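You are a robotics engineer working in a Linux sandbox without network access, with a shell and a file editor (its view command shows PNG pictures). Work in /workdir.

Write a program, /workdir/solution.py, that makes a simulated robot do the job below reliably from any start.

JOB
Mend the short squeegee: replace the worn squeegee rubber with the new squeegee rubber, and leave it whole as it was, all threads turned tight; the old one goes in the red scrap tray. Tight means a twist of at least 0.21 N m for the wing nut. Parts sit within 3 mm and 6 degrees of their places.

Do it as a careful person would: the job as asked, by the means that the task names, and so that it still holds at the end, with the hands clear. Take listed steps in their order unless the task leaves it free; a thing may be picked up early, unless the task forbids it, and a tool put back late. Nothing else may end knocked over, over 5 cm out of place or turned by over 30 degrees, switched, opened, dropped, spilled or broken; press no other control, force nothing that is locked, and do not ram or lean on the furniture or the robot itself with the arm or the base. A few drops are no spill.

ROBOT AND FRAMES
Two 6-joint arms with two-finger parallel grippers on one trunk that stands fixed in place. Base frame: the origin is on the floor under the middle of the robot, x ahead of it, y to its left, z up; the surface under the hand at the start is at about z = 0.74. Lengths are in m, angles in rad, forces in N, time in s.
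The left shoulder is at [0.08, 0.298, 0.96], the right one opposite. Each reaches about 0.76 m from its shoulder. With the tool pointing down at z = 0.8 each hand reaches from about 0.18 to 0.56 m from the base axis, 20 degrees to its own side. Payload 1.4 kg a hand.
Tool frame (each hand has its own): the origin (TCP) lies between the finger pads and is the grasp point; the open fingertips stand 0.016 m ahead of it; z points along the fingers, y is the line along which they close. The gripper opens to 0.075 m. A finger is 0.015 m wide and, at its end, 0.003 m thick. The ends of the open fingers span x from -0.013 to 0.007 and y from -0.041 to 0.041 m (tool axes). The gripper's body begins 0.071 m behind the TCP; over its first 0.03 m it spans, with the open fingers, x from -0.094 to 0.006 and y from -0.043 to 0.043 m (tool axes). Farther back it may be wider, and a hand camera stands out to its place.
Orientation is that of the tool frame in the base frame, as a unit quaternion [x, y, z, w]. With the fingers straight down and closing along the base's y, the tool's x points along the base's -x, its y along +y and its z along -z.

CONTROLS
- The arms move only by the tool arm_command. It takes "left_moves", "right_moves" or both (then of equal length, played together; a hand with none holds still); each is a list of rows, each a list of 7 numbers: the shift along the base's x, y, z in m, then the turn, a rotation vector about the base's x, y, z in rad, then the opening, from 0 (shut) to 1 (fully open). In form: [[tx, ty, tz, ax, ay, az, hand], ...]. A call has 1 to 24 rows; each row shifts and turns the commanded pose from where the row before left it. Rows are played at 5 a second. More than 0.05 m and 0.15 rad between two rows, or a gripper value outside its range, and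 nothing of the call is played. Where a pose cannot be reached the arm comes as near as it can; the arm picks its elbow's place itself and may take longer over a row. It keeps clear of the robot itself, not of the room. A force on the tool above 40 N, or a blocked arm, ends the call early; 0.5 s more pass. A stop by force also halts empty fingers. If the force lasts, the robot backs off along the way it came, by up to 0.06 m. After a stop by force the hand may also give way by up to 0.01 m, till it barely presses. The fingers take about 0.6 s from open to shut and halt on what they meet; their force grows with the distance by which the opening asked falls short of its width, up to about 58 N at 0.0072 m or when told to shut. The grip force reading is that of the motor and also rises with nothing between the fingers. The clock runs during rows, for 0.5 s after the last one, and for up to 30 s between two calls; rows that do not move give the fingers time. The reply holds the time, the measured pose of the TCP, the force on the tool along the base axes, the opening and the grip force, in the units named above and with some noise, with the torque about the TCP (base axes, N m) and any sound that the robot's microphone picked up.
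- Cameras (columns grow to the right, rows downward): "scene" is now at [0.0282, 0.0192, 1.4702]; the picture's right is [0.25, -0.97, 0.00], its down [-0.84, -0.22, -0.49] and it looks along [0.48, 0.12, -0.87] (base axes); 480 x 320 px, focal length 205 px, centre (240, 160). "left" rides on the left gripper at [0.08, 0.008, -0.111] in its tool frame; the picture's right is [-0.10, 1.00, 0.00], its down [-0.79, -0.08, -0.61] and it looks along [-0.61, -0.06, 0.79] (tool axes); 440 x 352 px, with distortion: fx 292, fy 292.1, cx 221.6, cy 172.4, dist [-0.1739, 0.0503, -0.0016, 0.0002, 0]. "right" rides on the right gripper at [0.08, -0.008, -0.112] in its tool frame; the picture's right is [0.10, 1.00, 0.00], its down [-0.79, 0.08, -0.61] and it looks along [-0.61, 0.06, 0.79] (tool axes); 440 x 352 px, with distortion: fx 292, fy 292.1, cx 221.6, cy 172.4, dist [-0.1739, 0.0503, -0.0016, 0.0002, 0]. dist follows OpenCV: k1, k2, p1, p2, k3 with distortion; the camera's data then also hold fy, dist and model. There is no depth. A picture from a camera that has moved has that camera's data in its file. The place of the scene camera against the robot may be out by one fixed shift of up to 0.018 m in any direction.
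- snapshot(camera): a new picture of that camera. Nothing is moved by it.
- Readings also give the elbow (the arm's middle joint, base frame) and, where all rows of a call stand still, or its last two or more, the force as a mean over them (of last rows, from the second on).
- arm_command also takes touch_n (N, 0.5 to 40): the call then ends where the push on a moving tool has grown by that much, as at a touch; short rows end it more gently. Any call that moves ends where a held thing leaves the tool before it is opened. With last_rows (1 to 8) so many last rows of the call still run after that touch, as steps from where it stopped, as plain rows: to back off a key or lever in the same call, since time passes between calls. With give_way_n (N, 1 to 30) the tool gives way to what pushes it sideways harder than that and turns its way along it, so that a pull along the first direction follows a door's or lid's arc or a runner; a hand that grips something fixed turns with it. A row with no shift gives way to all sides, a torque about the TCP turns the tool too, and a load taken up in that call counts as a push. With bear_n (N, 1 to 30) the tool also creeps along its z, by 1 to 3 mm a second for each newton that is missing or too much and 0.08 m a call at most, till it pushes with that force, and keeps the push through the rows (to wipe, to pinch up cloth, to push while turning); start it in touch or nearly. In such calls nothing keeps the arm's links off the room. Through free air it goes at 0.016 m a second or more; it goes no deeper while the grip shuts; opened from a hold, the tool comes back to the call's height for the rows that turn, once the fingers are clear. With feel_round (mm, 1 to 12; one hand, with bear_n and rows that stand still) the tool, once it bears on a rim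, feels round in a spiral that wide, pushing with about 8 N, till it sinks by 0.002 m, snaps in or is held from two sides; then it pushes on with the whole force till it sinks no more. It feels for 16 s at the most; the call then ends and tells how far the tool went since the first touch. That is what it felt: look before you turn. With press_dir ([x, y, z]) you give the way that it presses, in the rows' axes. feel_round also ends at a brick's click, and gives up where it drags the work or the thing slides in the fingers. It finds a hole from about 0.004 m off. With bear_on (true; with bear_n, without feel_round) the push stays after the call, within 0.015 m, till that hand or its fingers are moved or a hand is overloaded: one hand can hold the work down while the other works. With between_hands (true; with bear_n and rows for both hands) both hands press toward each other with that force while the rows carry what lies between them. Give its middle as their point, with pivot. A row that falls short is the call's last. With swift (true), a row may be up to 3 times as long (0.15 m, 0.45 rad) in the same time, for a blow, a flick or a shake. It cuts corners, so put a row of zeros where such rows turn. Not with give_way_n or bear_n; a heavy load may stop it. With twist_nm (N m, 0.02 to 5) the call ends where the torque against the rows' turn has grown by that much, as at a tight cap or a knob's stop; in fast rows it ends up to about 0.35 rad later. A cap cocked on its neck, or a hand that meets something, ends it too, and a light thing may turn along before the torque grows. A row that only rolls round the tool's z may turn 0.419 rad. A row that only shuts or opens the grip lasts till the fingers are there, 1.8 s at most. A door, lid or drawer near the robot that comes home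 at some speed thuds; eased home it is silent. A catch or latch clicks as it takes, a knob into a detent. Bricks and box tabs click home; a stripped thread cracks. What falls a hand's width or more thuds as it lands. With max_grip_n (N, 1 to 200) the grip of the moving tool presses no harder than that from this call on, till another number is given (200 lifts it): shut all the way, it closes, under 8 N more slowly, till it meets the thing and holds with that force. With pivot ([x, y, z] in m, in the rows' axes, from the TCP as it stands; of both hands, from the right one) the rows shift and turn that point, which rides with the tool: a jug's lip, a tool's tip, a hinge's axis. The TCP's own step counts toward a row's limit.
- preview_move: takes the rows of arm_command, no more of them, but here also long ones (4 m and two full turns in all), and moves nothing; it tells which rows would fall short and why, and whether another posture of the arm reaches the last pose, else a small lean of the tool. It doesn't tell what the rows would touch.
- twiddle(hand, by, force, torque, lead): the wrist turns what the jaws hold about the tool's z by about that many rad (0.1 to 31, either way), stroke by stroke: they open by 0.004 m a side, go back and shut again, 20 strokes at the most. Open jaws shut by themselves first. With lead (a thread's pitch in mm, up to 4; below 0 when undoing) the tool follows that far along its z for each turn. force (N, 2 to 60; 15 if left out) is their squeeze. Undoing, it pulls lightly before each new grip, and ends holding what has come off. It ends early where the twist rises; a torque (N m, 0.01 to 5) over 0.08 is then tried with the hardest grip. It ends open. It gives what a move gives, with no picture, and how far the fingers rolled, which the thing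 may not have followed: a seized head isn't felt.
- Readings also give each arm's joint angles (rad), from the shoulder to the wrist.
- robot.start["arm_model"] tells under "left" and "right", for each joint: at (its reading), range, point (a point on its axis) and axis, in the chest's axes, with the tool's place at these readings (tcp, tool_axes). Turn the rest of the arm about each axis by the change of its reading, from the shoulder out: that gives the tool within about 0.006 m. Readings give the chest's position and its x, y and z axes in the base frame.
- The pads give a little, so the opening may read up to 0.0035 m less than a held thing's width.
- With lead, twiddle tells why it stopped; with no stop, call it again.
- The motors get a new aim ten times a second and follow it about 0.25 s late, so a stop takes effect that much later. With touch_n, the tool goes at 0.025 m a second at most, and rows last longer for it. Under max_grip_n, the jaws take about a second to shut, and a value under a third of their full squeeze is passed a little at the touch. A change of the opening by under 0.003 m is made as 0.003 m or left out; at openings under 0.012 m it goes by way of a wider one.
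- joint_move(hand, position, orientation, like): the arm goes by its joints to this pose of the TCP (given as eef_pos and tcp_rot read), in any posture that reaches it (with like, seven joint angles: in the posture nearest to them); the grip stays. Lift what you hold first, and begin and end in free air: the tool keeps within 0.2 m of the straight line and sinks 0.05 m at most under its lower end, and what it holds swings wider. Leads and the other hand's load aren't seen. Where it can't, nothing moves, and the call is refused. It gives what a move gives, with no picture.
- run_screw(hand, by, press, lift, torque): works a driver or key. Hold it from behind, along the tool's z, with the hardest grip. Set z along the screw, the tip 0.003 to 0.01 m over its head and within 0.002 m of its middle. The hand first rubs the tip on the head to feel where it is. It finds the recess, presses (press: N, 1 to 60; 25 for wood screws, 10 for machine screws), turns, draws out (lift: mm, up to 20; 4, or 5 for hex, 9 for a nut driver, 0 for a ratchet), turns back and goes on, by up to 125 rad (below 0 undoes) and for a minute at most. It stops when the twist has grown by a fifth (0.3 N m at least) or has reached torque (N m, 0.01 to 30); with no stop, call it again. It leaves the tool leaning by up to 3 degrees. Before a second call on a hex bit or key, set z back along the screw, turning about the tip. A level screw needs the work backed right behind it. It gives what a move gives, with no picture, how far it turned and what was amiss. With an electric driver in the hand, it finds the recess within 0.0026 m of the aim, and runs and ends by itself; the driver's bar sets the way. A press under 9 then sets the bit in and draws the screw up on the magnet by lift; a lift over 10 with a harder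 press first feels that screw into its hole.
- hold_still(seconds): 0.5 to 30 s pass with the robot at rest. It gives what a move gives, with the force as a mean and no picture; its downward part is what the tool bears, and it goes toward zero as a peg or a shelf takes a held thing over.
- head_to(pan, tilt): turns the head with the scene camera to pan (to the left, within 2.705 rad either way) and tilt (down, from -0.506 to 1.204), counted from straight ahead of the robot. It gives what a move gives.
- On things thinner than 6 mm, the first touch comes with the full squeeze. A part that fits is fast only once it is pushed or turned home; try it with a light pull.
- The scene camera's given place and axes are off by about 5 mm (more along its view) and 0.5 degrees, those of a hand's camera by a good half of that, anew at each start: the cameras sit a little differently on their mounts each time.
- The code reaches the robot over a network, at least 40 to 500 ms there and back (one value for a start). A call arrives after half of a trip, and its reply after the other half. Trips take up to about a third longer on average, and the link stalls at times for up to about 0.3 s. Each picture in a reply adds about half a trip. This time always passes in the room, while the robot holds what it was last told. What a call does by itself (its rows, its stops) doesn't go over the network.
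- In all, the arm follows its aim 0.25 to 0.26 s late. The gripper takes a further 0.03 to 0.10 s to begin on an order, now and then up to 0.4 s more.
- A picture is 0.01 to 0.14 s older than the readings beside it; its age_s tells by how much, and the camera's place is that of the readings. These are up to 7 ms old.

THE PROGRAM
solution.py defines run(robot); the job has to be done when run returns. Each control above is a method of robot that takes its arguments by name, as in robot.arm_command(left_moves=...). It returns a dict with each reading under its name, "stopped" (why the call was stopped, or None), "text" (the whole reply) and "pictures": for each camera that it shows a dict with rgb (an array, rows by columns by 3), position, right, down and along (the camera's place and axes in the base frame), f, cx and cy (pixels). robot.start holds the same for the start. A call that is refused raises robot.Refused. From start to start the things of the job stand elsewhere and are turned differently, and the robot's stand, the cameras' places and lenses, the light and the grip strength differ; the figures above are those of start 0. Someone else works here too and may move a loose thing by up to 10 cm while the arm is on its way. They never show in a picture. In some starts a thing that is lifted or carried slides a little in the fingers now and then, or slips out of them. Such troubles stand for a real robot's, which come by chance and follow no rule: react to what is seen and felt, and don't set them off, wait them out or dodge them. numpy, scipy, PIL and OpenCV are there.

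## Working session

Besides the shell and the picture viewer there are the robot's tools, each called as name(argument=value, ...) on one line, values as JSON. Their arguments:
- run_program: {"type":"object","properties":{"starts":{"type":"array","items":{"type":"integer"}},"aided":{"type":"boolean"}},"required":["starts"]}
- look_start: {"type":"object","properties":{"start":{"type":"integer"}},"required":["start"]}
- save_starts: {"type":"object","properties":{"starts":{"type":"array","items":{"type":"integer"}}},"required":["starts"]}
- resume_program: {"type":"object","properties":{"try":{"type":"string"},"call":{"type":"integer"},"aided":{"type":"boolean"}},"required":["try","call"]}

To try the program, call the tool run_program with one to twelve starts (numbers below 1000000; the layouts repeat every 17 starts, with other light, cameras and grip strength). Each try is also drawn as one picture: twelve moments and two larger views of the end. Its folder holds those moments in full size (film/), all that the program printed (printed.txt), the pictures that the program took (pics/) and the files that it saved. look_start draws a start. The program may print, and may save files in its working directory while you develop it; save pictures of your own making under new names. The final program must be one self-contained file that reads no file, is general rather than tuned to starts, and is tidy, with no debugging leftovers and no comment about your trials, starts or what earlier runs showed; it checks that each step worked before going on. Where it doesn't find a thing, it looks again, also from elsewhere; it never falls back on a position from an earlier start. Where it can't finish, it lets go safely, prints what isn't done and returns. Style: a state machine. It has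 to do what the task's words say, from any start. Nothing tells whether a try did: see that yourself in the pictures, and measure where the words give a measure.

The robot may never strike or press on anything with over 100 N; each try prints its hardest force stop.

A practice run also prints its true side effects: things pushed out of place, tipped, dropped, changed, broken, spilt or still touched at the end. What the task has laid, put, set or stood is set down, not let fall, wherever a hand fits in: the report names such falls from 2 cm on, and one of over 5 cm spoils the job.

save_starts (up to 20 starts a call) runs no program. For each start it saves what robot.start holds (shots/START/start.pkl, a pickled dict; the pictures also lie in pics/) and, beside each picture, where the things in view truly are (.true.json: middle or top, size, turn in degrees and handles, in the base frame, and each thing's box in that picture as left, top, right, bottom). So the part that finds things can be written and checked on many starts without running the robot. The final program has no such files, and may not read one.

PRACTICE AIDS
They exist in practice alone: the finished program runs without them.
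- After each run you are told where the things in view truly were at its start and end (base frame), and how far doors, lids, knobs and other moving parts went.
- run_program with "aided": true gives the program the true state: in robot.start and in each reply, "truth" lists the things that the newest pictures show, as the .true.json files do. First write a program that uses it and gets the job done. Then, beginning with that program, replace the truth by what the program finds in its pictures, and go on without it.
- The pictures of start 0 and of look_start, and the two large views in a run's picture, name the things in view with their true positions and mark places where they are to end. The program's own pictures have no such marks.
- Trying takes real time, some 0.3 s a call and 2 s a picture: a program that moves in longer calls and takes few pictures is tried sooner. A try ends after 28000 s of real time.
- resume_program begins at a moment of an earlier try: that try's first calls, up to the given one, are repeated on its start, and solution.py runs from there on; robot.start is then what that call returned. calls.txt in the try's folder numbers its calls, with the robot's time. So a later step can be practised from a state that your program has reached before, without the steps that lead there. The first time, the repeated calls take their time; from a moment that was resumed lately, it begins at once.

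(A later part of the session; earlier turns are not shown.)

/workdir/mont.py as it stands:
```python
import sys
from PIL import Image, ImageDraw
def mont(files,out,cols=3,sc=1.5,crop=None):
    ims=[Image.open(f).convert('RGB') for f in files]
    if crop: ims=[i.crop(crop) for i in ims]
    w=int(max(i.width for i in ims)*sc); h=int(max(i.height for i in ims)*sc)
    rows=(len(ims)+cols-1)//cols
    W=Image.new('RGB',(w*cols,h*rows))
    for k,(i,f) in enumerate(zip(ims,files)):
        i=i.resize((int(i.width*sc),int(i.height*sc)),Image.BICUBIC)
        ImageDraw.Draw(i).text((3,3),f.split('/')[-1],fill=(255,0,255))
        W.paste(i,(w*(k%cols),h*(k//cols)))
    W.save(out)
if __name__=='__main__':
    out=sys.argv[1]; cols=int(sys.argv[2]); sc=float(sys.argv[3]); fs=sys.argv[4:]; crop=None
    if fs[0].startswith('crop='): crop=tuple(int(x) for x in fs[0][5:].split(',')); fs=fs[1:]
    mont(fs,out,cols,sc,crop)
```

View /workdir/my/a.png

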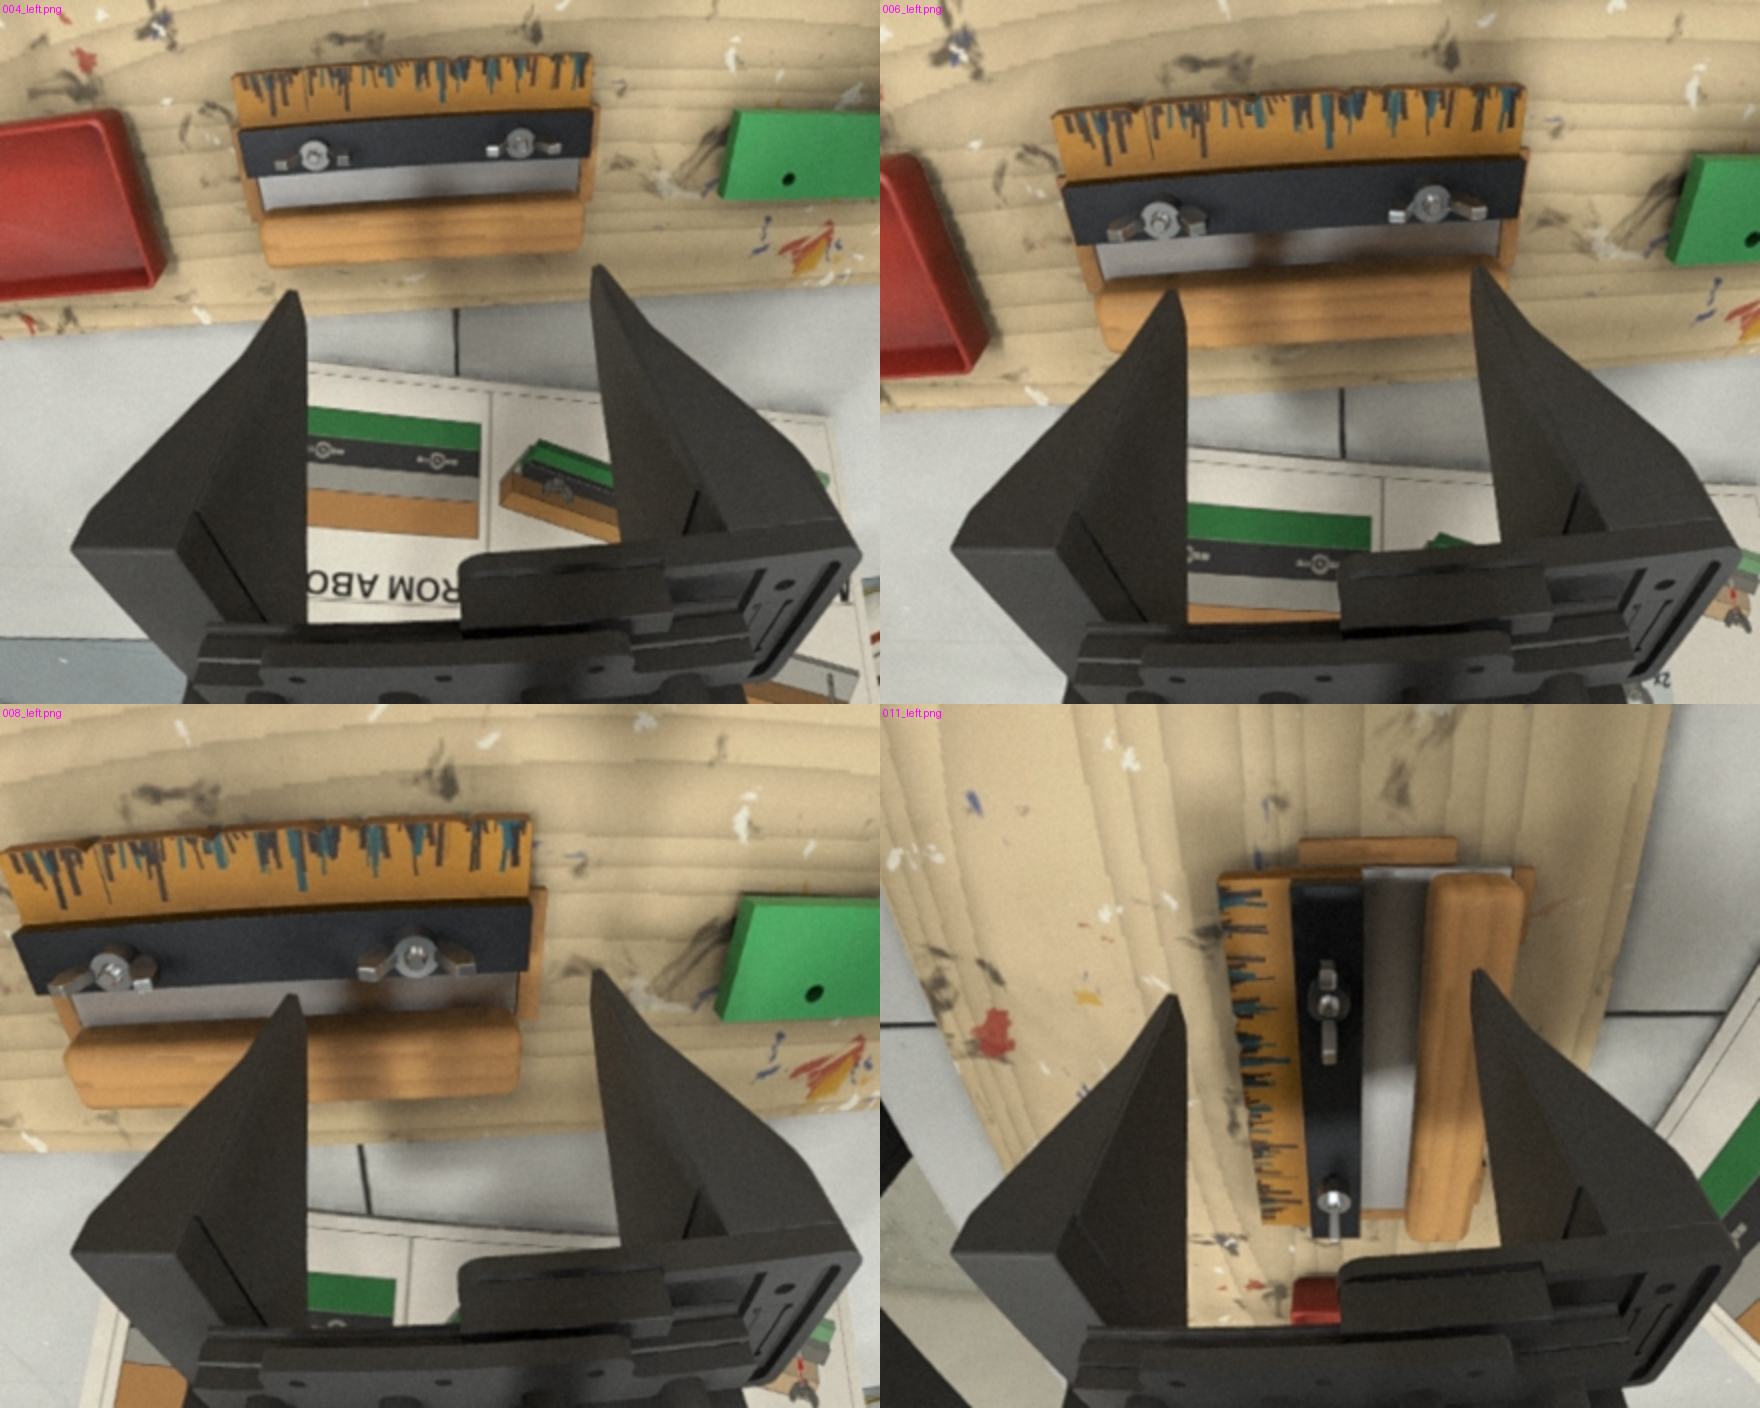

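View /workdir/my/b.png

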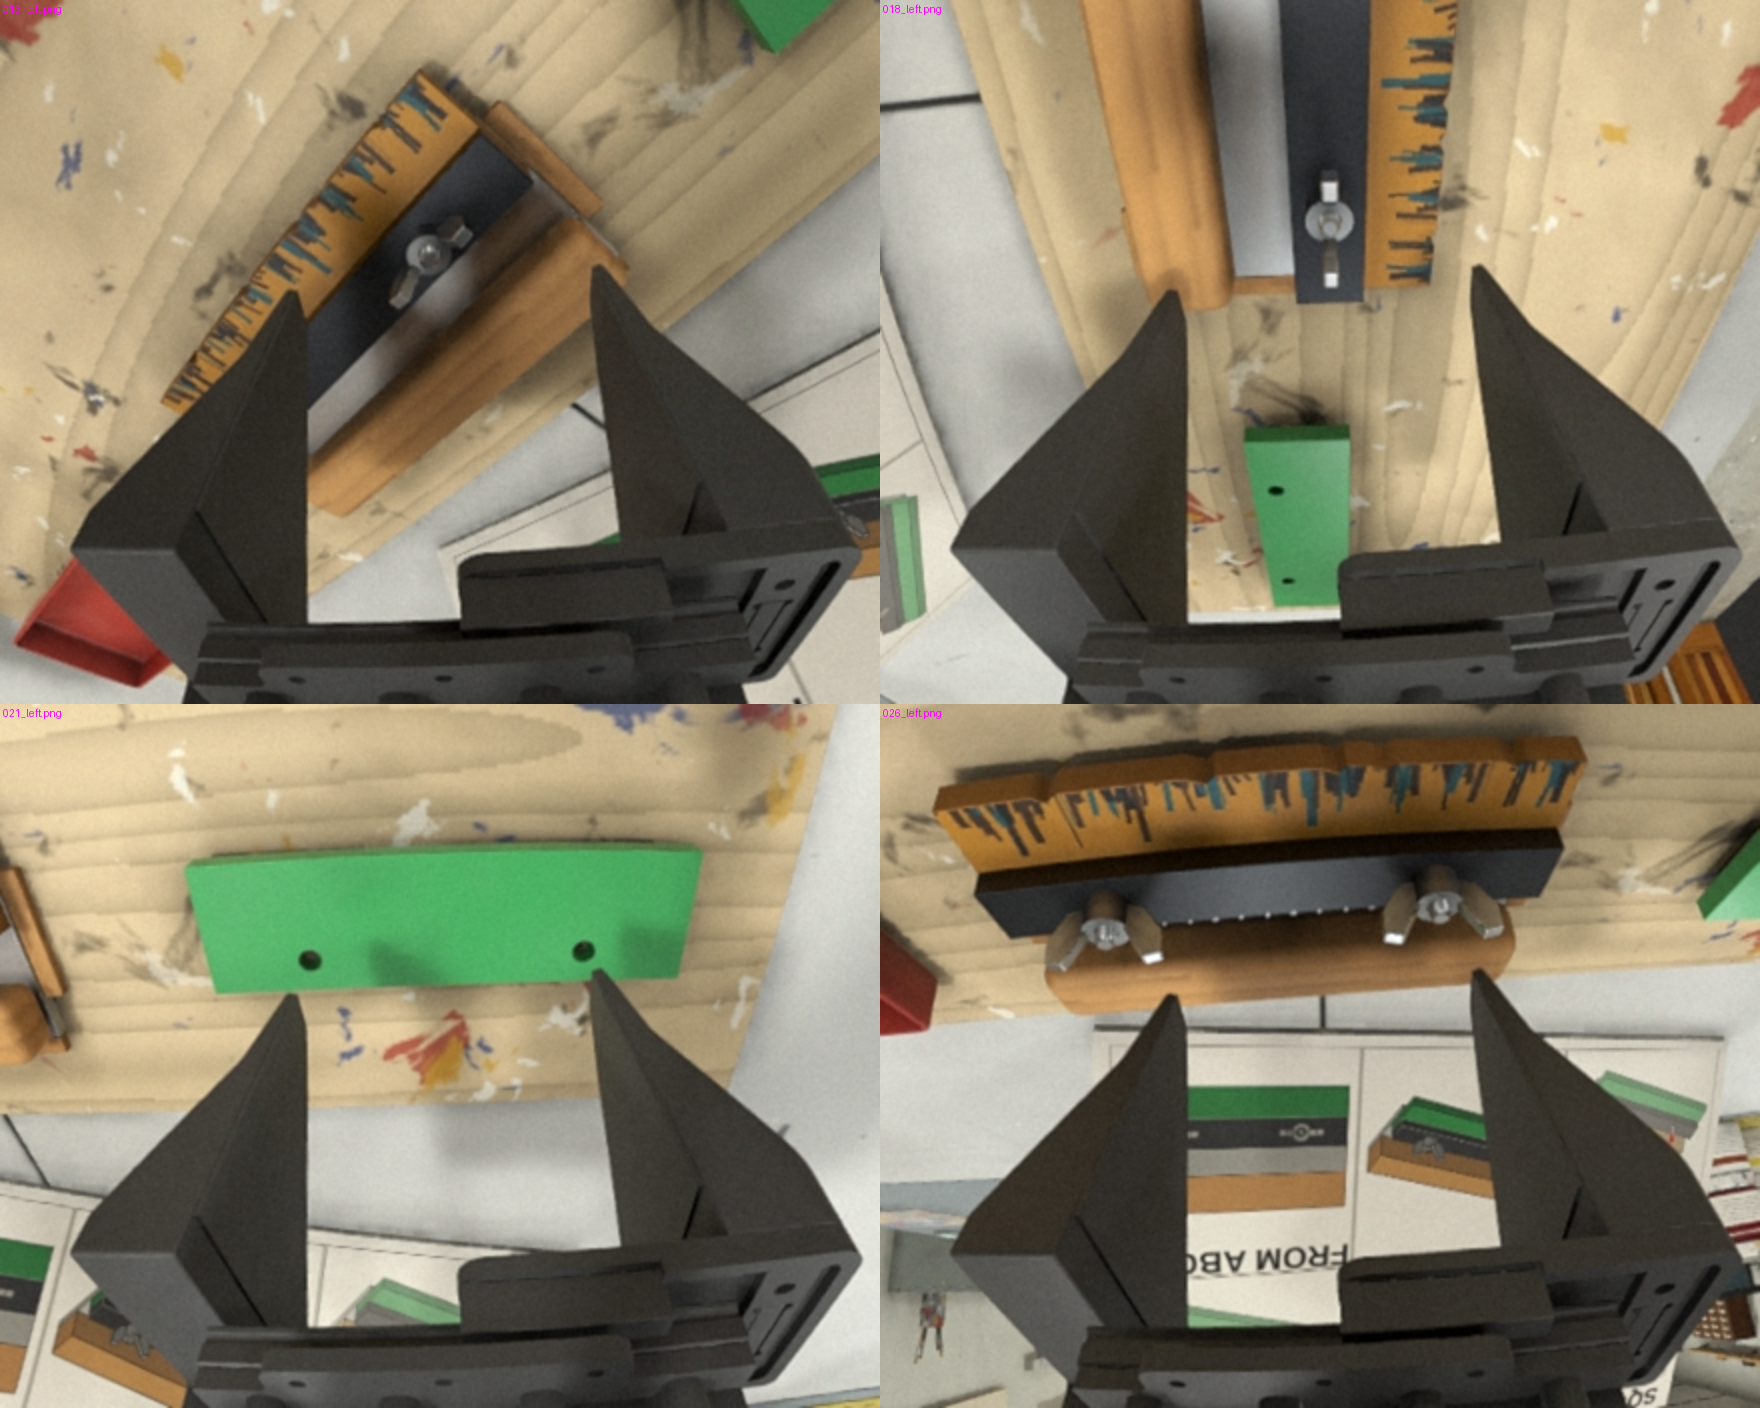

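View /workdir/my/c.png

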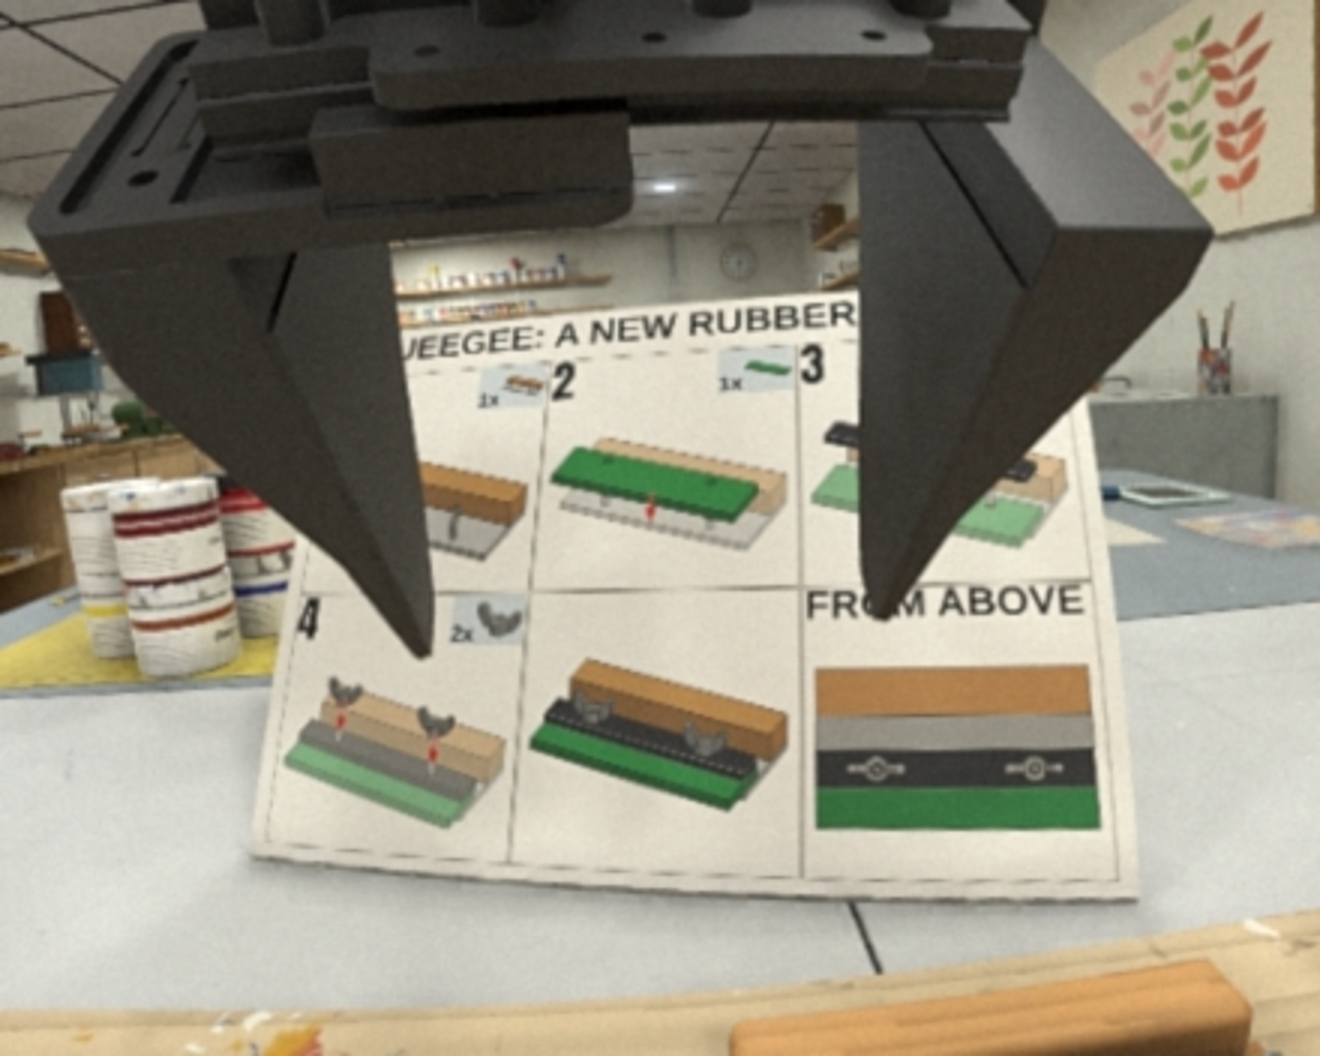

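```bash
cd /workdir; cat > kin.py <<'EOF'
import numpy as np, pickle
from scipy.spatial.transform import Rotation as Rot
class Kin:
    def __init__(s,m,chest):
        s.at=np.array(m['at']); s.rng=np.array(m['range']); s.pt=np.array(m['point'])+chest; s.ax=np.array(m['axis'],float)
        s.tcp=np.array(m['tcp'])+chest; s.R0=np.array(m['tool_axes']).T
        s.idx=[i for i in range(7) if np.linalg.norm(s.ax[i])>0.5]
        for i in s.idx: s.ax[i]/=np.linalg.norm(s.ax[i])
        s.R0=Rot.from_matrix(s.R0).as_matrix()
    def fk(s,q,jac=False):
        R=np.eye(3); t=np.zeros(3); A=[];P=[]
        for i in s.idx:
            a=R@s.ax[i]; p=R@s.pt[i]+t; A.append(a);P.append(p)
            Q=Rot.from_rotvec(a*(q[i]-s.at[i])).as_matrix()
            R=Q@R; t=Q@(t-p)+p
        p=R@s.tcp+t; R=R@s.R0
        if jac:
            J=np.array([np.r_[np.cross(a,p-o),a] for a,o in zip(A,P)]).T
            return p,R,J
        return p,R
    def ik(s,p,R,q0=None,it=100):
        q=(s.at if q0 is None else np.array(q0)).copy()
        for _ in range(it):
            p1,R1,J=s.fk(q,True)
            e=np.r_[p-p1,Rot.from_matrix(R@R1.T).as_rotvec()]
            if np.abs(e).max()<1e-6: break
            dq=np.linalg.solve(J.T@J+1e-5*np.eye(6),J.T@e)
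            dq*=min(1,0.3/np.abs(dq).max())
            q[s.idx]+=dq
            q=np.clip(q,s.rng[:,0],s.rng[:,1])
        return q,np.linalg.norm(e[:3]),np.linalg.norm(e[3:])
DOWN=np.diag([-1.,1,-1])
def pose(yaw,tilt=0):
    return Rot.from_euler('z',yaw,degrees=True).as_matrix()@Rot.from_euler('y',-tilt,degrees=True).as_matrix()@DOWN
if __name__=='__main__':
    d=pickle.load(open('shots/0/start.pkl','rb'))
    K={h:Kin(d['arm_model'][h],np.array(d['chest position'])) for h in ('left','right')}
    L=pickle.load(open('runs/003_start0/log.pkl','rb'))
    for t,r in L:
        if t=='m':
            p,R=K['left'].fk(r['left_joint angles'])
            print(np.round((p-r['left_eef_pos'])*1000,1),np.round(np.degrees((Rot.from_matrix(R)*Rot.from_quat(r['left_tcp_rot']).inv()).as_rotvec()),2))
    for tilt in (0,5,10,15,20):
      for P in [(0.505,0.015),(0.505,0.105)]:
        print('tilt',tilt,P)
        out=[]
        for yaw in range(-165,91,15):
            q,e,er=K['left'].ik(np.array([*P,0.795]),pose(yaw,tilt))
            out.append(f'{yaw}:{q[3]:.2f}' if e<5e-4 and er<2e-3 else f'{yaw}:X{e*1000:.0f}')
        print('   ',' '.join(out))
EOF
python3 kin.py
```

```text
[ 0.3  0.4 -0.8] [0.11 0.01 0.05]
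[ 0.3 -0.3  0.5] [-0.12 -0.13 -0.  ]
[ 0.2 -0.3  0.3] [ 0.07 -0.01 -0.  ]
[ 0.3  0.4 -0.1] [-0.02  0.    0.01]
[ 0.1  0.2 -0.5] [ 0.08 -0.01 -0.03]
[ 0.8  0.1 -0.1] [-0.06 -0.03  0.11]
[0.4 0.3 0.1] [-0.03  0.01  0.04]
[ 0.2 -0.1 -0.3] [0.05 0.01 0.05]
[ 0.2 -0.4 -0. ] [ 0.03 -0.11 -0.08]
[-0.1  0.4 -0.5] [0.05 0.09 0.16]
tilt 0 (0.505, 0.015)
    -165:X8 -150:0.81 -135:0.63 -120:X2 -105:X16 -90:X23 -75:X31 -60:X37 -45:X40 -30:X40 -15:X38 0:X33 15:X30 30:X23 45:X2 60:0.44 75:0.70 90:X0
tilt 0 (0.505, 0.105)
    -165:X15 -150:X3 -135:1.20 -120:1.10 -105:0.99 -90:0.87 -75:0.74 -60:0.61 -45:0.48 -30:0.37 -15:0.38 0:0.50 15:0.63 30:0.76 45:0.89 60:1.01 75:1.12 90:1.22
tilt 5 (0.505, 0.015)
    -165:X9 -150:0.67 -135:0.55 -120:0.30 -105:X7 -90:X13 -75:X18 -60:X21 -45:X23 -30:X23 -15:X22 0:X20 15:X17 30:X12 45:X3 60:0.43 75:0.60 90:X2
tilt 5 (0.505, 0.105)
    -165:X16 -150:X4 -135:1.14 -120:1.09 -105:1.03 -90:0.97 -75:0.92 -60:0.87 -45:0.84 -30:0.82 -15:0.82 0:0.84 15:0.88 30:0.93 45:0.98 60:1.04 75:1.10 90:1.15
tilt 10 (0.505, 0.015)
    -165:X10 -150:0.43 -135:0.41 -120:0.39 -105:0.37 -90:0.35 -75:0.33 -60:0.30 -45:0.28 -30:0.27 -15:0.29 0:0.32 15:0.34 30:0.36 45:0.39 60:0.40 75:0.42 90:X3
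tilt 10 (0.505, 0.105)
    -165:X17 -150:X6 -135:1.07 -120:1.07 -105:1.07 -90:1.06 -75:1.06 -60:1.06 -45:1.06 -30:1.05 -15:1.05 0:1.06 15:1.06 30:1.06 45:1.06 60:1.07 75:1.07 90:1.07
tilt 15 (0.505, 0.015)
    -165:X17 -150:X34 -135:X10 -120:0.43 -105:0.58 -90:0.68 -75:0.74 -60:0.79 -45:0.81 -30:0.82 -15:0.80 0:0.77 15:0.72 30:0.65 45:0.54 60:0.33 75:X25 90:X28
tilt 15 (0.505, 0.105)
    -165:X18 -150:X7 -135:0.99 -120:1.04 -105:1.09 -90:1.14 -75:1.18 -60:1.21 -45:1.23 -30:1.24 -15:1.24 0:1.23 15:1.21 30:1.17 45:1.13 60:1.09 75:1.04 90:0.99
tilt 20 (0.505, 0.015)
    -165:X27 -150:X34 -135:X1 -120:0.43 -105:0.69 -90:0.84 -75:0.95 -60:1.01 -45:1.05 -30:1.06 -15:1.04 0:0.99 15:0.91 30:0.80 45:0.63 60:X1 75:X16 90:X31
tilt 20 (0.505, 0.105)
    -165:X20 -150:X9 -135:0.90 -120:1.01 -105:1.12 -90:1.21 -75:1.29 -60:1.34 -45:1.38 -30:1.40 -15:1.40 0:1.38 15:1.34 30:1.28 45:1.20 60:1.10 75:0.99 90:0.88
```

```bash
cd /workdir; cat > solution.py <<'EOF'
import numpy as np, pickle, os, time, sys
sys.path.insert(0,'/workdir')
from kin import *
LOG=[]
def goto(robot, r, hand, p, R, op=1.0):
    p0=np.array(r[hand+'_eef_pos']); R0=Rot.from_quat(r[hand+'_tcp_rot'])
    d=np.array(p)-p0; w=(Rot.from_matrix(R)*R0.inv()).as_rotvec()
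    n=int(max(1,np.ceil(np.linalg.norm(d)/0.03),np.ceil(np.linalg.norm(w)/0.12)))
    rows=[[*(d/n),*(w/n),op]]*n+[[0]*6+[op]]*2
    rows=[[float(x) for x in q] for q in rows]
    for i in range(0,len(rows),24):
        r=robot.arm_command(**{hand+'_moves':rows[i:i+24]})
    return r
def show(tag,r,h='left'):
    print(tag,r['clock'],r[h+'_eef_pos'],r[h+'_joint angles'],r.get(h+'_mean force'),r[h+'_ft_force'],r[h+'_moment'],r['stopped'])
def run(robot):
    t0=time.time()
    r=robot.start
    r=goto(robot,r,'right',[0.25,-0.3,0.97],DOWN)
    r=goto(robot,r,'left',[0.405,0.11,0.85],pose(0)); show('go',r)
    for k in range(4):
        r=robot.hold_still(seconds=1); show('hold',r)
    for k in range(3):
        r=robot.arm_command(left_moves=[[0,0,0,0,0,0,1]]*2); show('zero',r)
    for ax in range(3):
        for sg in (1,-1):
            for k in range(8):
                row=[0,0,0,0,0,0,1]; row[ax]=sg*0.001
                r=robot.arm_command(left_moves=[row]); show(f'ax{ax} {sg}',r)
            r=robot.hold_still(seconds=2); show('hold',r)
    print(time.time()-t0)
    r=goto(robot,r,'left',[0.35,0.05,0.92],pose(0),0.5)
    r=goto(robot,r,'right',[0.35,-0.15,0.90],pose(90,45)); show('go',r,'right')
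    robot.snapshot(camera='right')
    r=goto(robot,r,'right',[0.35,-0.05,0.90],pose(90,45)); show('go',r,'right')
    robot.snapshot(camera='right')
    for op in (1,0.43,0.2,0):
        r=robot.arm_command(left_moves=[[0,0,0,0,0,0,op]]); print(r['left_width'],r['left_gripper_force'],r['clock'])
        robot.snapshot(camera='left')
    robot.snapshot(camera='right')
    print(time.time()-t0)
EOF
```

```text
(no output)
```

run_program(starts=[0])

```text
start 0: the program ran to its end; ended at 90 s after 77 calls; force stops 0; side effects: none; picture: runs/004_start0/film.png
truly, at the start (base frame, m): new squeegee rubber middle [0.419, 0.345, 0.761], turned -90.0 degrees; clamp bar middle [0.405, 0.11, 0.768], turned -90.0 degrees; wing nut middle [0.405, 0.155, 0.781], turned -90.0 degrees; wing nut middle [0.405, 0.065, 0.781], turned -90.0 degrees; worn squeegee rubber middle [0.393, 0.11, 0.759], turned -90.0 degrees; red scrap tray top [0.425, -0.13, 0.753], turned -90.0 degrees; red scrap tray middle [0.425, -0.13, 0.761], turned -90.0 degrees; squeegee work board middle [0.375, 0.11, 0.748], turned -90.0 degrees; squeegee holder middle [0.429, 0.11, 0.767], turned -90.0 degrees; squeegee leaflet middle [0.679, 0.192, 0.873], turned -103.0 degrees
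truly, at the end (base frame, m): new squeegee rubber middle [0.419, 0.345, 0.761], turned -90.0 degrees; clamp bar middle [0.405, 0.11, 0.768], turned -90.0 degrees; wing nut middle [0.405, 0.155, 0.781], turned -90.0 degrees; wing nut middle [0.405, 0.065, 0.781], turned -90.0 degrees; worn squeegee rubber middle [0.393, 0.11, 0.759], turned -90.0 degrees; red scrap tray top [0.425, -0.13, 0.753], turned -90.0 degrees; squeegee work board middle [0.375, 0.11, 0.748], turned -90.0 degrees; red scrap tray middle [0.425, -0.13, 0.761], turned -90.0 degrees; squeegee holder middle [0.429, 0.11, 0.767], turned -90.0 degrees; squeegee leaflet middle [0.679, 0.192, 0.873], turned -103.0 degrees
 0.1091, 0.8533] [0.454, 0.702, 0.0, 1.382, 1.052, 1.567, 0.447] None [-1.0, 0.5, -0.2] [-0.09, -0.03, -0.02] None
ax2 1 59.1 [0.406, 0.1089, 0.854] [0.454, 0.702, 0.0, 1.381, 1.058, 1.567, 0.447] None [-3.5, 0.9, -0.8] [-0.08, -0.02, -0.04] None
ax2 1 60.0 [0.4057, 0.1089, 0.8543] [0.456, 0.7, 0.0, 1.381, 1.058, 1.567, 0.447] None [2.3, -0.6, -0.8] [-0.05, -0.04, -0.01] None
ax2 1 60.9 [0.4049, 0.1094, 0.8548] [0.456, 0.7, 0.0, 1.381, 1.063, 1.567, 0.447] None [-0.3, 0.4, -2.3] [-0.08, -0.01, -0.02] None
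ax2 1 61.8 [0.4048, 0.1097, 0.855] [0.454, 0.7, 0.0, 1.379, 1.063, 1.567, 0.447] None [1.0, -0.1, -1.8] [-0.04, -0.03, -0.05] None
ax2 1 62.7 [0.4049, 0.1096, 0.8561] [0.454, 0.7, 0.0, 1.375, 1.068, 1.567, 0.447] None [-0.2, 0.0, -1.9] [-0.08, 0.0, -0.03] None
hold 65.4 [0.4049, 0.1097, 0.8565] [0.454, 0.698, 0.0, 1.374, 1.07, 1.567, 0.447] [0.8, 0.06, -2.13] [1.3, 0.1, -1.9] [-0.03, 0.01, -0.01] None
ax2 -1 66.3 [0.4049, 0.1094, 0.8564] [0.456, 0.7, 0.0, 1.374, 1.07, 1.567, 0.447] None [-0.7, 0.4, -1.3] [-0.03, -0.02, -0.05] None
ax2 -1 67.2 [0.4058, 0.1094, 0.8567] [0.454, 0.7, 0.0, 1.372, 1.068, 1.567, 0.447] None [-3.6, 2.9, -0.9] [-0.04, 0.0, -0.06] None
ax2 -1 68.1 [0.4058, 0.1091, 0.8565] [0.456, 0.7, 0.0, 1.372, 1.068, 1.567, 0.447] None [-2.8, 1.7, -0.3] [-0.02, 0.01, -0.06] None
ax2 -1 69.0 [0.4052, 0.1096, 0.8556] [0.454, 0.7, 0.0, 1.374, 1.066, 1.567, 0.447] None [1.0, 0.2, 0.8] [-0.02, 0.04, -0.06] None
ax2 -1 69.9 [0.4049, 0.1094, 0.8552] [0.456, 0.702, 0.0, 1.375, 1.066, 1.567, 0.447] None [1.5, 0.2, 1.5] [-0.01, 0.05, 0.02] None
ax2 -1 70.8 [0.4035, 0.1104, 0.8539] [0.456, 0.7, 0.0, 1.384, 1.063, 1.567, 0.447] None [2.1, 0.0, 1.7] [-0.04, 0.09, -0.05] None
ax2 -1 71.7 [0.4038, 0.1099, 0.853] [0.456, 0.702, 0.0, 1.384, 1.059, 1.567, 0.447] None [1.1, 0.9, 1.0] [-0.01, 0.04, -0.02] None
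ax2 -1 72.7 [0.4034, 0.1099, 0.852] [0.456, 0.702, 0.0, 1.389, 1.056, 1.567, 0.447] None [-0.1, -0.5, 2.2] [0.0, 0.05, -0.06] None
hold 75.4 [0.4035, 0.1099, 0.8518] [0.456, 0.702, 0.0, 1.389, 1.054, 1.567, 0.447] [0.46, -0.08, 1.67] [0.4, 0.3, 0.6] [-0.01, 0.07, -0.01] None
53.30639100074768
go 81.4 [0.3516, -0.1527, 0.8983] [0.209, 0.127, 0.0, 2.096, 0.721, 0.817, -1.271] [-3.75, -0.21, -0.33] [-5.9, -1.8, -0.8] [-0.06, 0.02, -0.05] None
go 83.6 [0.3503, -0.0476, 0.8986] [0.515, 0.201, 0.0, 2.044, 0.44, 0.894, -0.909] [-4.12, -1.75, 0.06] [-4.3, -1.7, 0.2] [0.0, 0.07, 0.05] None
0.075 0.1 85.2
0.0324 0.1 86.6
0.0154 0.0 88.0
0.0 41.1 89.4
68.17207670211792
```

```bash
cd /workdir; cut -c1-170 runs/004_start0/printed.txt | head -48; ls runs/004_start0/pics/*.png; python3 mont.py my/a.png 3 1.4 $(ls runs/004_start0/pics/*.png | tail -7)
```

```text
go 5.5 [0.4013, 0.1085, 0.8527] [0.461, 0.693, 0.0, 1.401, 1.049, 1.566, 0.45] [-4.97, 2.81, -0.28] [-5.4, 2.4, 1.1] [-0.03, 0.02, -0.08] None
hold 7.2 [0.4015, 0.1084, 0.8527] [0.461, 0.693, 0.0, 1.401, 1.049, 1.566, 0.452] [-4.23, 2.41, 0.23] [-3.4, 1.5, 0.6] [-0.06, 0.0, -0.08] None
hold 8.9 [0.4016, 0.1083, 0.8527] [0.461, 0.693, 0.0, 1.4, 1.049, 1.566, 0.452] [-3.83, 1.9, 0.31] [-3.3, 1.9, 0.1] [0.02, 0.05, -0.04] None
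hold 10.6 [0.4016, 0.1083, 0.8527] [0.461, 0.693, 0.0, 1.4, 1.049, 1.566, 0.452] [-3.19, 1.38, 0.37] [-3.1, 1.8, -0.2] [-0.01, 0.02, -0.03] None
hold 12.3 [0.4017, 0.1083, 0.8526] [0.461, 0.695, 0.0, 1.4, 1.049, 1.566, 0.452] [-2.79, 1.68, 0.38] [-2.7, 1.9, 0.3] [-0.04, 0.01, 0.0] None
zero 13.4 [0.4017, 0.1083, 0.8526] [0.461, 0.695, 0.0, 1.4, 1.049, 1.566, 0.452] [-2.72, 1.49, 0.07] [-3.8, 2.5, 0.7] [-0.04, 0.03, -0.05] None
zero 14.5 [0.4017, 0.1083, 0.8526] [0.461, 0.695, 0.0, 1.4, 1.049, 1.566, 0.452] [-2.62, 1.36, 0.5] [-2.6, 1.3, 0.9] [-0.03, 0.02, -0.05] None
zero 15.6 [0.4017, 0.1083, 0.8526] [0.461, 0.695, 0.0, 1.4, 1.049, 1.566, 0.452] [-2.3, 1.12, 0.28] [-3.6, 0.9, 0.3] [-0.06, 0.01, -0.06] None
ax0 1 16.5 [0.4044, 0.1081, 0.8523] [0.457, 0.7, 0.0, 1.389, 1.049, 1.567, 0.452] None [-6.0, 3.0, -0.4] [-0.04, 0.01, -0.03] None
ax0 1 17.4 [0.4051, 0.108, 0.8515] [0.457, 0.703, 0.0, 1.388, 1.049, 1.567, 0.452] None [-6.8, 2.5, 0.6] [-0.06, 0.01, 0.02] None
ax0 1 18.4 [0.4071, 0.1078, 0.8517] [0.456, 0.707, 0.0, 1.379, 1.049, 1.567, 0.452] None [-5.7, 3.1, -0.9] [-0.06, -0.06, -0.02] None
ax0 1 19.3 [0.408, 0.1082, 0.8507] [0.454, 0.712, 0.0, 1.375, 1.049, 1.567, 0.45] None [-5.8, 2.4, 0.0] [-0.07, 0.01, 0.02] None
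ax0 1 20.2 [0.4096, 0.1076, 0.8505] [0.454, 0.717, 0.0, 1.365, 1.052, 1.567, 0.45] None [-6.2, 1.9, -0.4] [-0.05, 0.01, 0.01] None
ax0 1 21.1 [0.4112, 0.1072, 0.8512] [0.452, 0.723, 0.0, 1.353, 1.058, 1.567, 0.45] None [-5.7, 3.1, 0.2] [-0.08, -0.02, 0.0] None
ax0 1 22.0 [0.4119, 0.1077, 0.8514] [0.45, 0.726, 0.0, 1.349, 1.061, 1.567, 0.45] None [-7.5, 2.4, 0.5] [-0.04, -0.04, 0.05] None
ax0 1 22.9 [0.414, 0.108, 0.8515] [0.449, 0.731, 0.0, 1.339, 1.065, 1.567, 0.45] None [-7.4, 2.2, 0.7] [-0.04, -0.02, 0.04] None
hold 25.6 [0.414, 0.1081, 0.8516] [0.449, 0.731, 0.0, 1.337, 1.066, 1.567, 0.45] [-6.02, 2.47, -0.06] [-5.5, 1.2, 0.6] [-0.02, -0.02, 0.02] None
ax0 -1 26.6 [0.4126, 0.1085, 0.8508] [0.447, 0.731, 0.0, 1.342, 1.066, 1.567, 0.45] None [2.0, -2.3, 0.0] [-0.04, 0.03, 0.04] None
ax0 -1 27.5 [0.4114, 0.1086, 0.8503] [0.449, 0.73, 0.0, 1.347, 1.066, 1.567, 0.45] None [4.4, -2.2, -0.5] [-0.04, -0.01, 0.01] None
ax0 -1 28.4 [0.4097, 0.1095, 0.8491] [0.449, 0.73, 0.0, 1.353, 1.065, 1.567, 0.45] None [5.7, -2.3, -0.8] [-0.06, -0.01, 0.0] None
ax0 -1 29.3 [0.4093, 0.1094, 0.8488] [0.45, 0.73, 0.0, 1.354, 1.065, 1.567, 0.45] None [5.9, -3.0, -0.4] [-0.04, 0.03, 0.02] None
ax0 -1 30.2 [0.4065, 0.1104, 0.8482] [0.45, 0.724, 0.0, 1.367, 1.065, 1.567, 0.45] None [7.0, -2.5, -0.3] [-0.03, 0.04, 0.01] None
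ax0 -1 31.1 [0.4046, 0.1108, 0.8482] [0.452, 0.717, 0.0, 1.377, 1.059, 1.567, 0.45] None [6.5, -2.8, -0.5] [-0.01, 0.06, 0.04] None
ax0 -1 32.0 [0.4042, 0.11, 0.8483] [0.454, 0.716, 0.0, 1.382, 1.056, 1.567, 0.45] None [6.8, -2.2, -1.6] [-0.05, 0.06, 0.03] None
ax0 -1 32.9 [0.403, 0.1106, 0.8486] [0.454, 0.71, 0.0, 1.388, 1.056, 1.567, 0.45] None [6.9, -2.9, -0.9] [0.03, 0.07, -0.01] None
hold 35.5 [0.403, 0.1106, 0.8487] [0.454, 0.71, 0.0, 1.389, 1.056, 1.567, 0.452] [6.21, -2.48, -0.84] [5.9, -2.7, -0.5] [-0.02, 0.05, 0.02] None
ax1 1 36.4 [0.4032, 0.1109, 0.8492] [0.454, 0.709, 0.0, 1.389, 1.056, 1.567, 0.45] None [6.2, -3.9, -0.7] [-0.01, 0.07, 0.01] None
ax1 1 37.3 [0.4028, 0.1121, 0.849] [0.45, 0.705, 0.0, 1.396, 1.052, 1.567, 0.45] None [6.4, -2.5, -0.5] [-0.04, 0.05, 0.02] None
ax1 1 38.2 [0.4032, 0.1131, 0.8486] [0.449, 0.705, 0.0, 1.396, 1.051, 1.567, 0.45] None [5.9, -3.0, -0.5] [0.03, 0.05, 0.02] None
ax1 1 39.1 [0.4035, 0.1132, 0.8487] [0.447, 0.705, 0.0, 1.396, 1.051, 1.567, 0.45] None [-1.4, 0.4, -2.0] [-0.01, 0.04, 0.07] None
ax1 1 40.0 [0.404, 0.114, 0.8487] [0.445, 0.705, 0.0, 1.396, 1.051, 1.567, 0.45] None [4.2, -3.0, -1.1] [0.01, 0.03, 0.03] None
ax1 1 40.9 [0.4034, 0.1156, 0.8482] [0.443, 0.702, 0.0, 1.405, 1.047, 1.567, 0.449] None [6.3, -3.4, 0.0] [-0.05, 0.02, 0.04] None
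ax1 1 41.8 [0.4033, 0.1161, 0.8488] [0.442, 0.7, 0.0, 1.407, 1.045, 1.567, 0.447] None [5.5, -4.1, 0.2] [0.04, 0.03, 0.06] None
ax1 1 42.7 [0.403, 0.117, 0.8482] [0.44, 0.698, 0.0, 1.412, 1.044, 1.567, 0.445] None [6.6, -3.3, -1.3] [-0.03, 0.02, 0.03] None
hold 45.4 [0.403, 0.1172, 0.8481] [0.44, 0.696, 0.0, 1.414, 1.042, 1.567, 0.445] [5.63, -3.23, -0.74] [4.8, -3.4, -0.6] [-0.01, 0.02, 0.09] None
ax1 -1 46.3 [0.403, 0.1173, 0.8481] [0.44, 0.696, 0.0, 1.414, 1.042, 1.567, 0.445] None [5.0, -2.9, -0.5] [0.01, 0.06, 0.04] None
ax1 -1 47.2 [0.4026, 0.1162, 0.8481] [0.442, 0.698, 0.0, 1.414, 1.042, 1.567, 0.445] None [-0.3, 0.3, -2.3] [-0.02, 0.02, 0.02] None
ax1 -1 48.1 [0.4027, 0.1157, 0.8484] [0.443, 0.698, 0.0, 1.412, 1.042, 1.567, 0.445] None [-2.1, 0.8, -1.1] [-0.01, 0.02, 0.01] None
ax1 -1 49.1 [0.4054, 0.1139, 0.8504] [0.445, 0.698, 0.0, 1.4, 1.044, 1.567, 0.445] None [-4.6, 1.6, -0.8] [0.01, -0.04, 0.01] None
ax1 -1 50.0 [0.4053, 0.1134, 0.8506] [0.445, 0.698, 0.0, 1.4, 1.044, 1.567, 0.445] None [-4.0, 3.2, -0.9] [-0.04, -0.04, -0.01] None
ax1 -1 50.9 [0.4062, 0.1115, 0.8516] [0.449, 0.7, 0.0, 1.393, 1.044, 1.567, 0.447] None [-6.5, 3.0, 0.4] [-0.05, -0.02, -0.03] None
ax1 -1 51.8 [0.406, 0.1106, 0.8514] [0.452, 0.7, 0.0, 1.391, 1.044, 1.567, 0.447] None [-6.4, 3.6, -0.2] [-0.04, -0.02, -0.07] None
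ax1 -1 52.7 [0.4063, 0.1095, 0.8517] [0.454, 0.702, 0.0, 1.389, 1.044, 1.567, 0.447] None [-6.4, 3.7, 0.2] [-0.01, -0.04, -0.03] None
hold 55.4 [0.4064, 0.1094, 0.8517] [0.454, 0.702, 0.0, 1.388, 1.045, 1.567, 0.447] [-5.34, 3.16, 0.09] [-4.1, 2.8, -0.5] [-0.05, -0.03, -0.04] None
ax2 1 56.4 [0.4065, 0.1093, 0.8517] [0.454, 0.702, 0.0, 1.388, 1.045, 1.567, 0.447] None [-4.6, 2.8, -0.4] [-0.05, -0.01, -0.03] None
ax2 1 57.3 [0.4062, 0.1096, 0.852] [0.454, 0.702, 0.0, 1.388, 1.047, 1.567, 0.447] None [-4.6, 0.9, -0.4] [-0.06, -0.03, -0.04] None
ax2 1 58.2 [0.4063, 0.1091, 0.8533] [0.454, 0.702, 0.0, 1.382, 1.052, 1.567, 0.447] None [-1.0, 0.5, -0.2] [-0.09, -0.03, -0.02] None
ax2 1 59.1 [0.406, 0.1089, 0.854] [0.454, 0.702, 0.0, 1.381, 1.058, 1.567, 0.447] None [-3.5, 0.9, -0.8] [-0.08, -0.02, -0.04] None
runs/004_start0/pics/000_left.png
runs/004_start0/pics/000_right.png
runs/004_start0/pics/000_scene.png
runs/004_start0/pics/080_right.png
runs/004_start0/pics/082_right.png
runs/004_start0/pics/084_left.png
runs/004_start0/pics/087_left.png
runs/004_start0/pics/089_left.png
runs/004_start0/pics/091_left.png
runs/004_start0/pics/092_right.png
```

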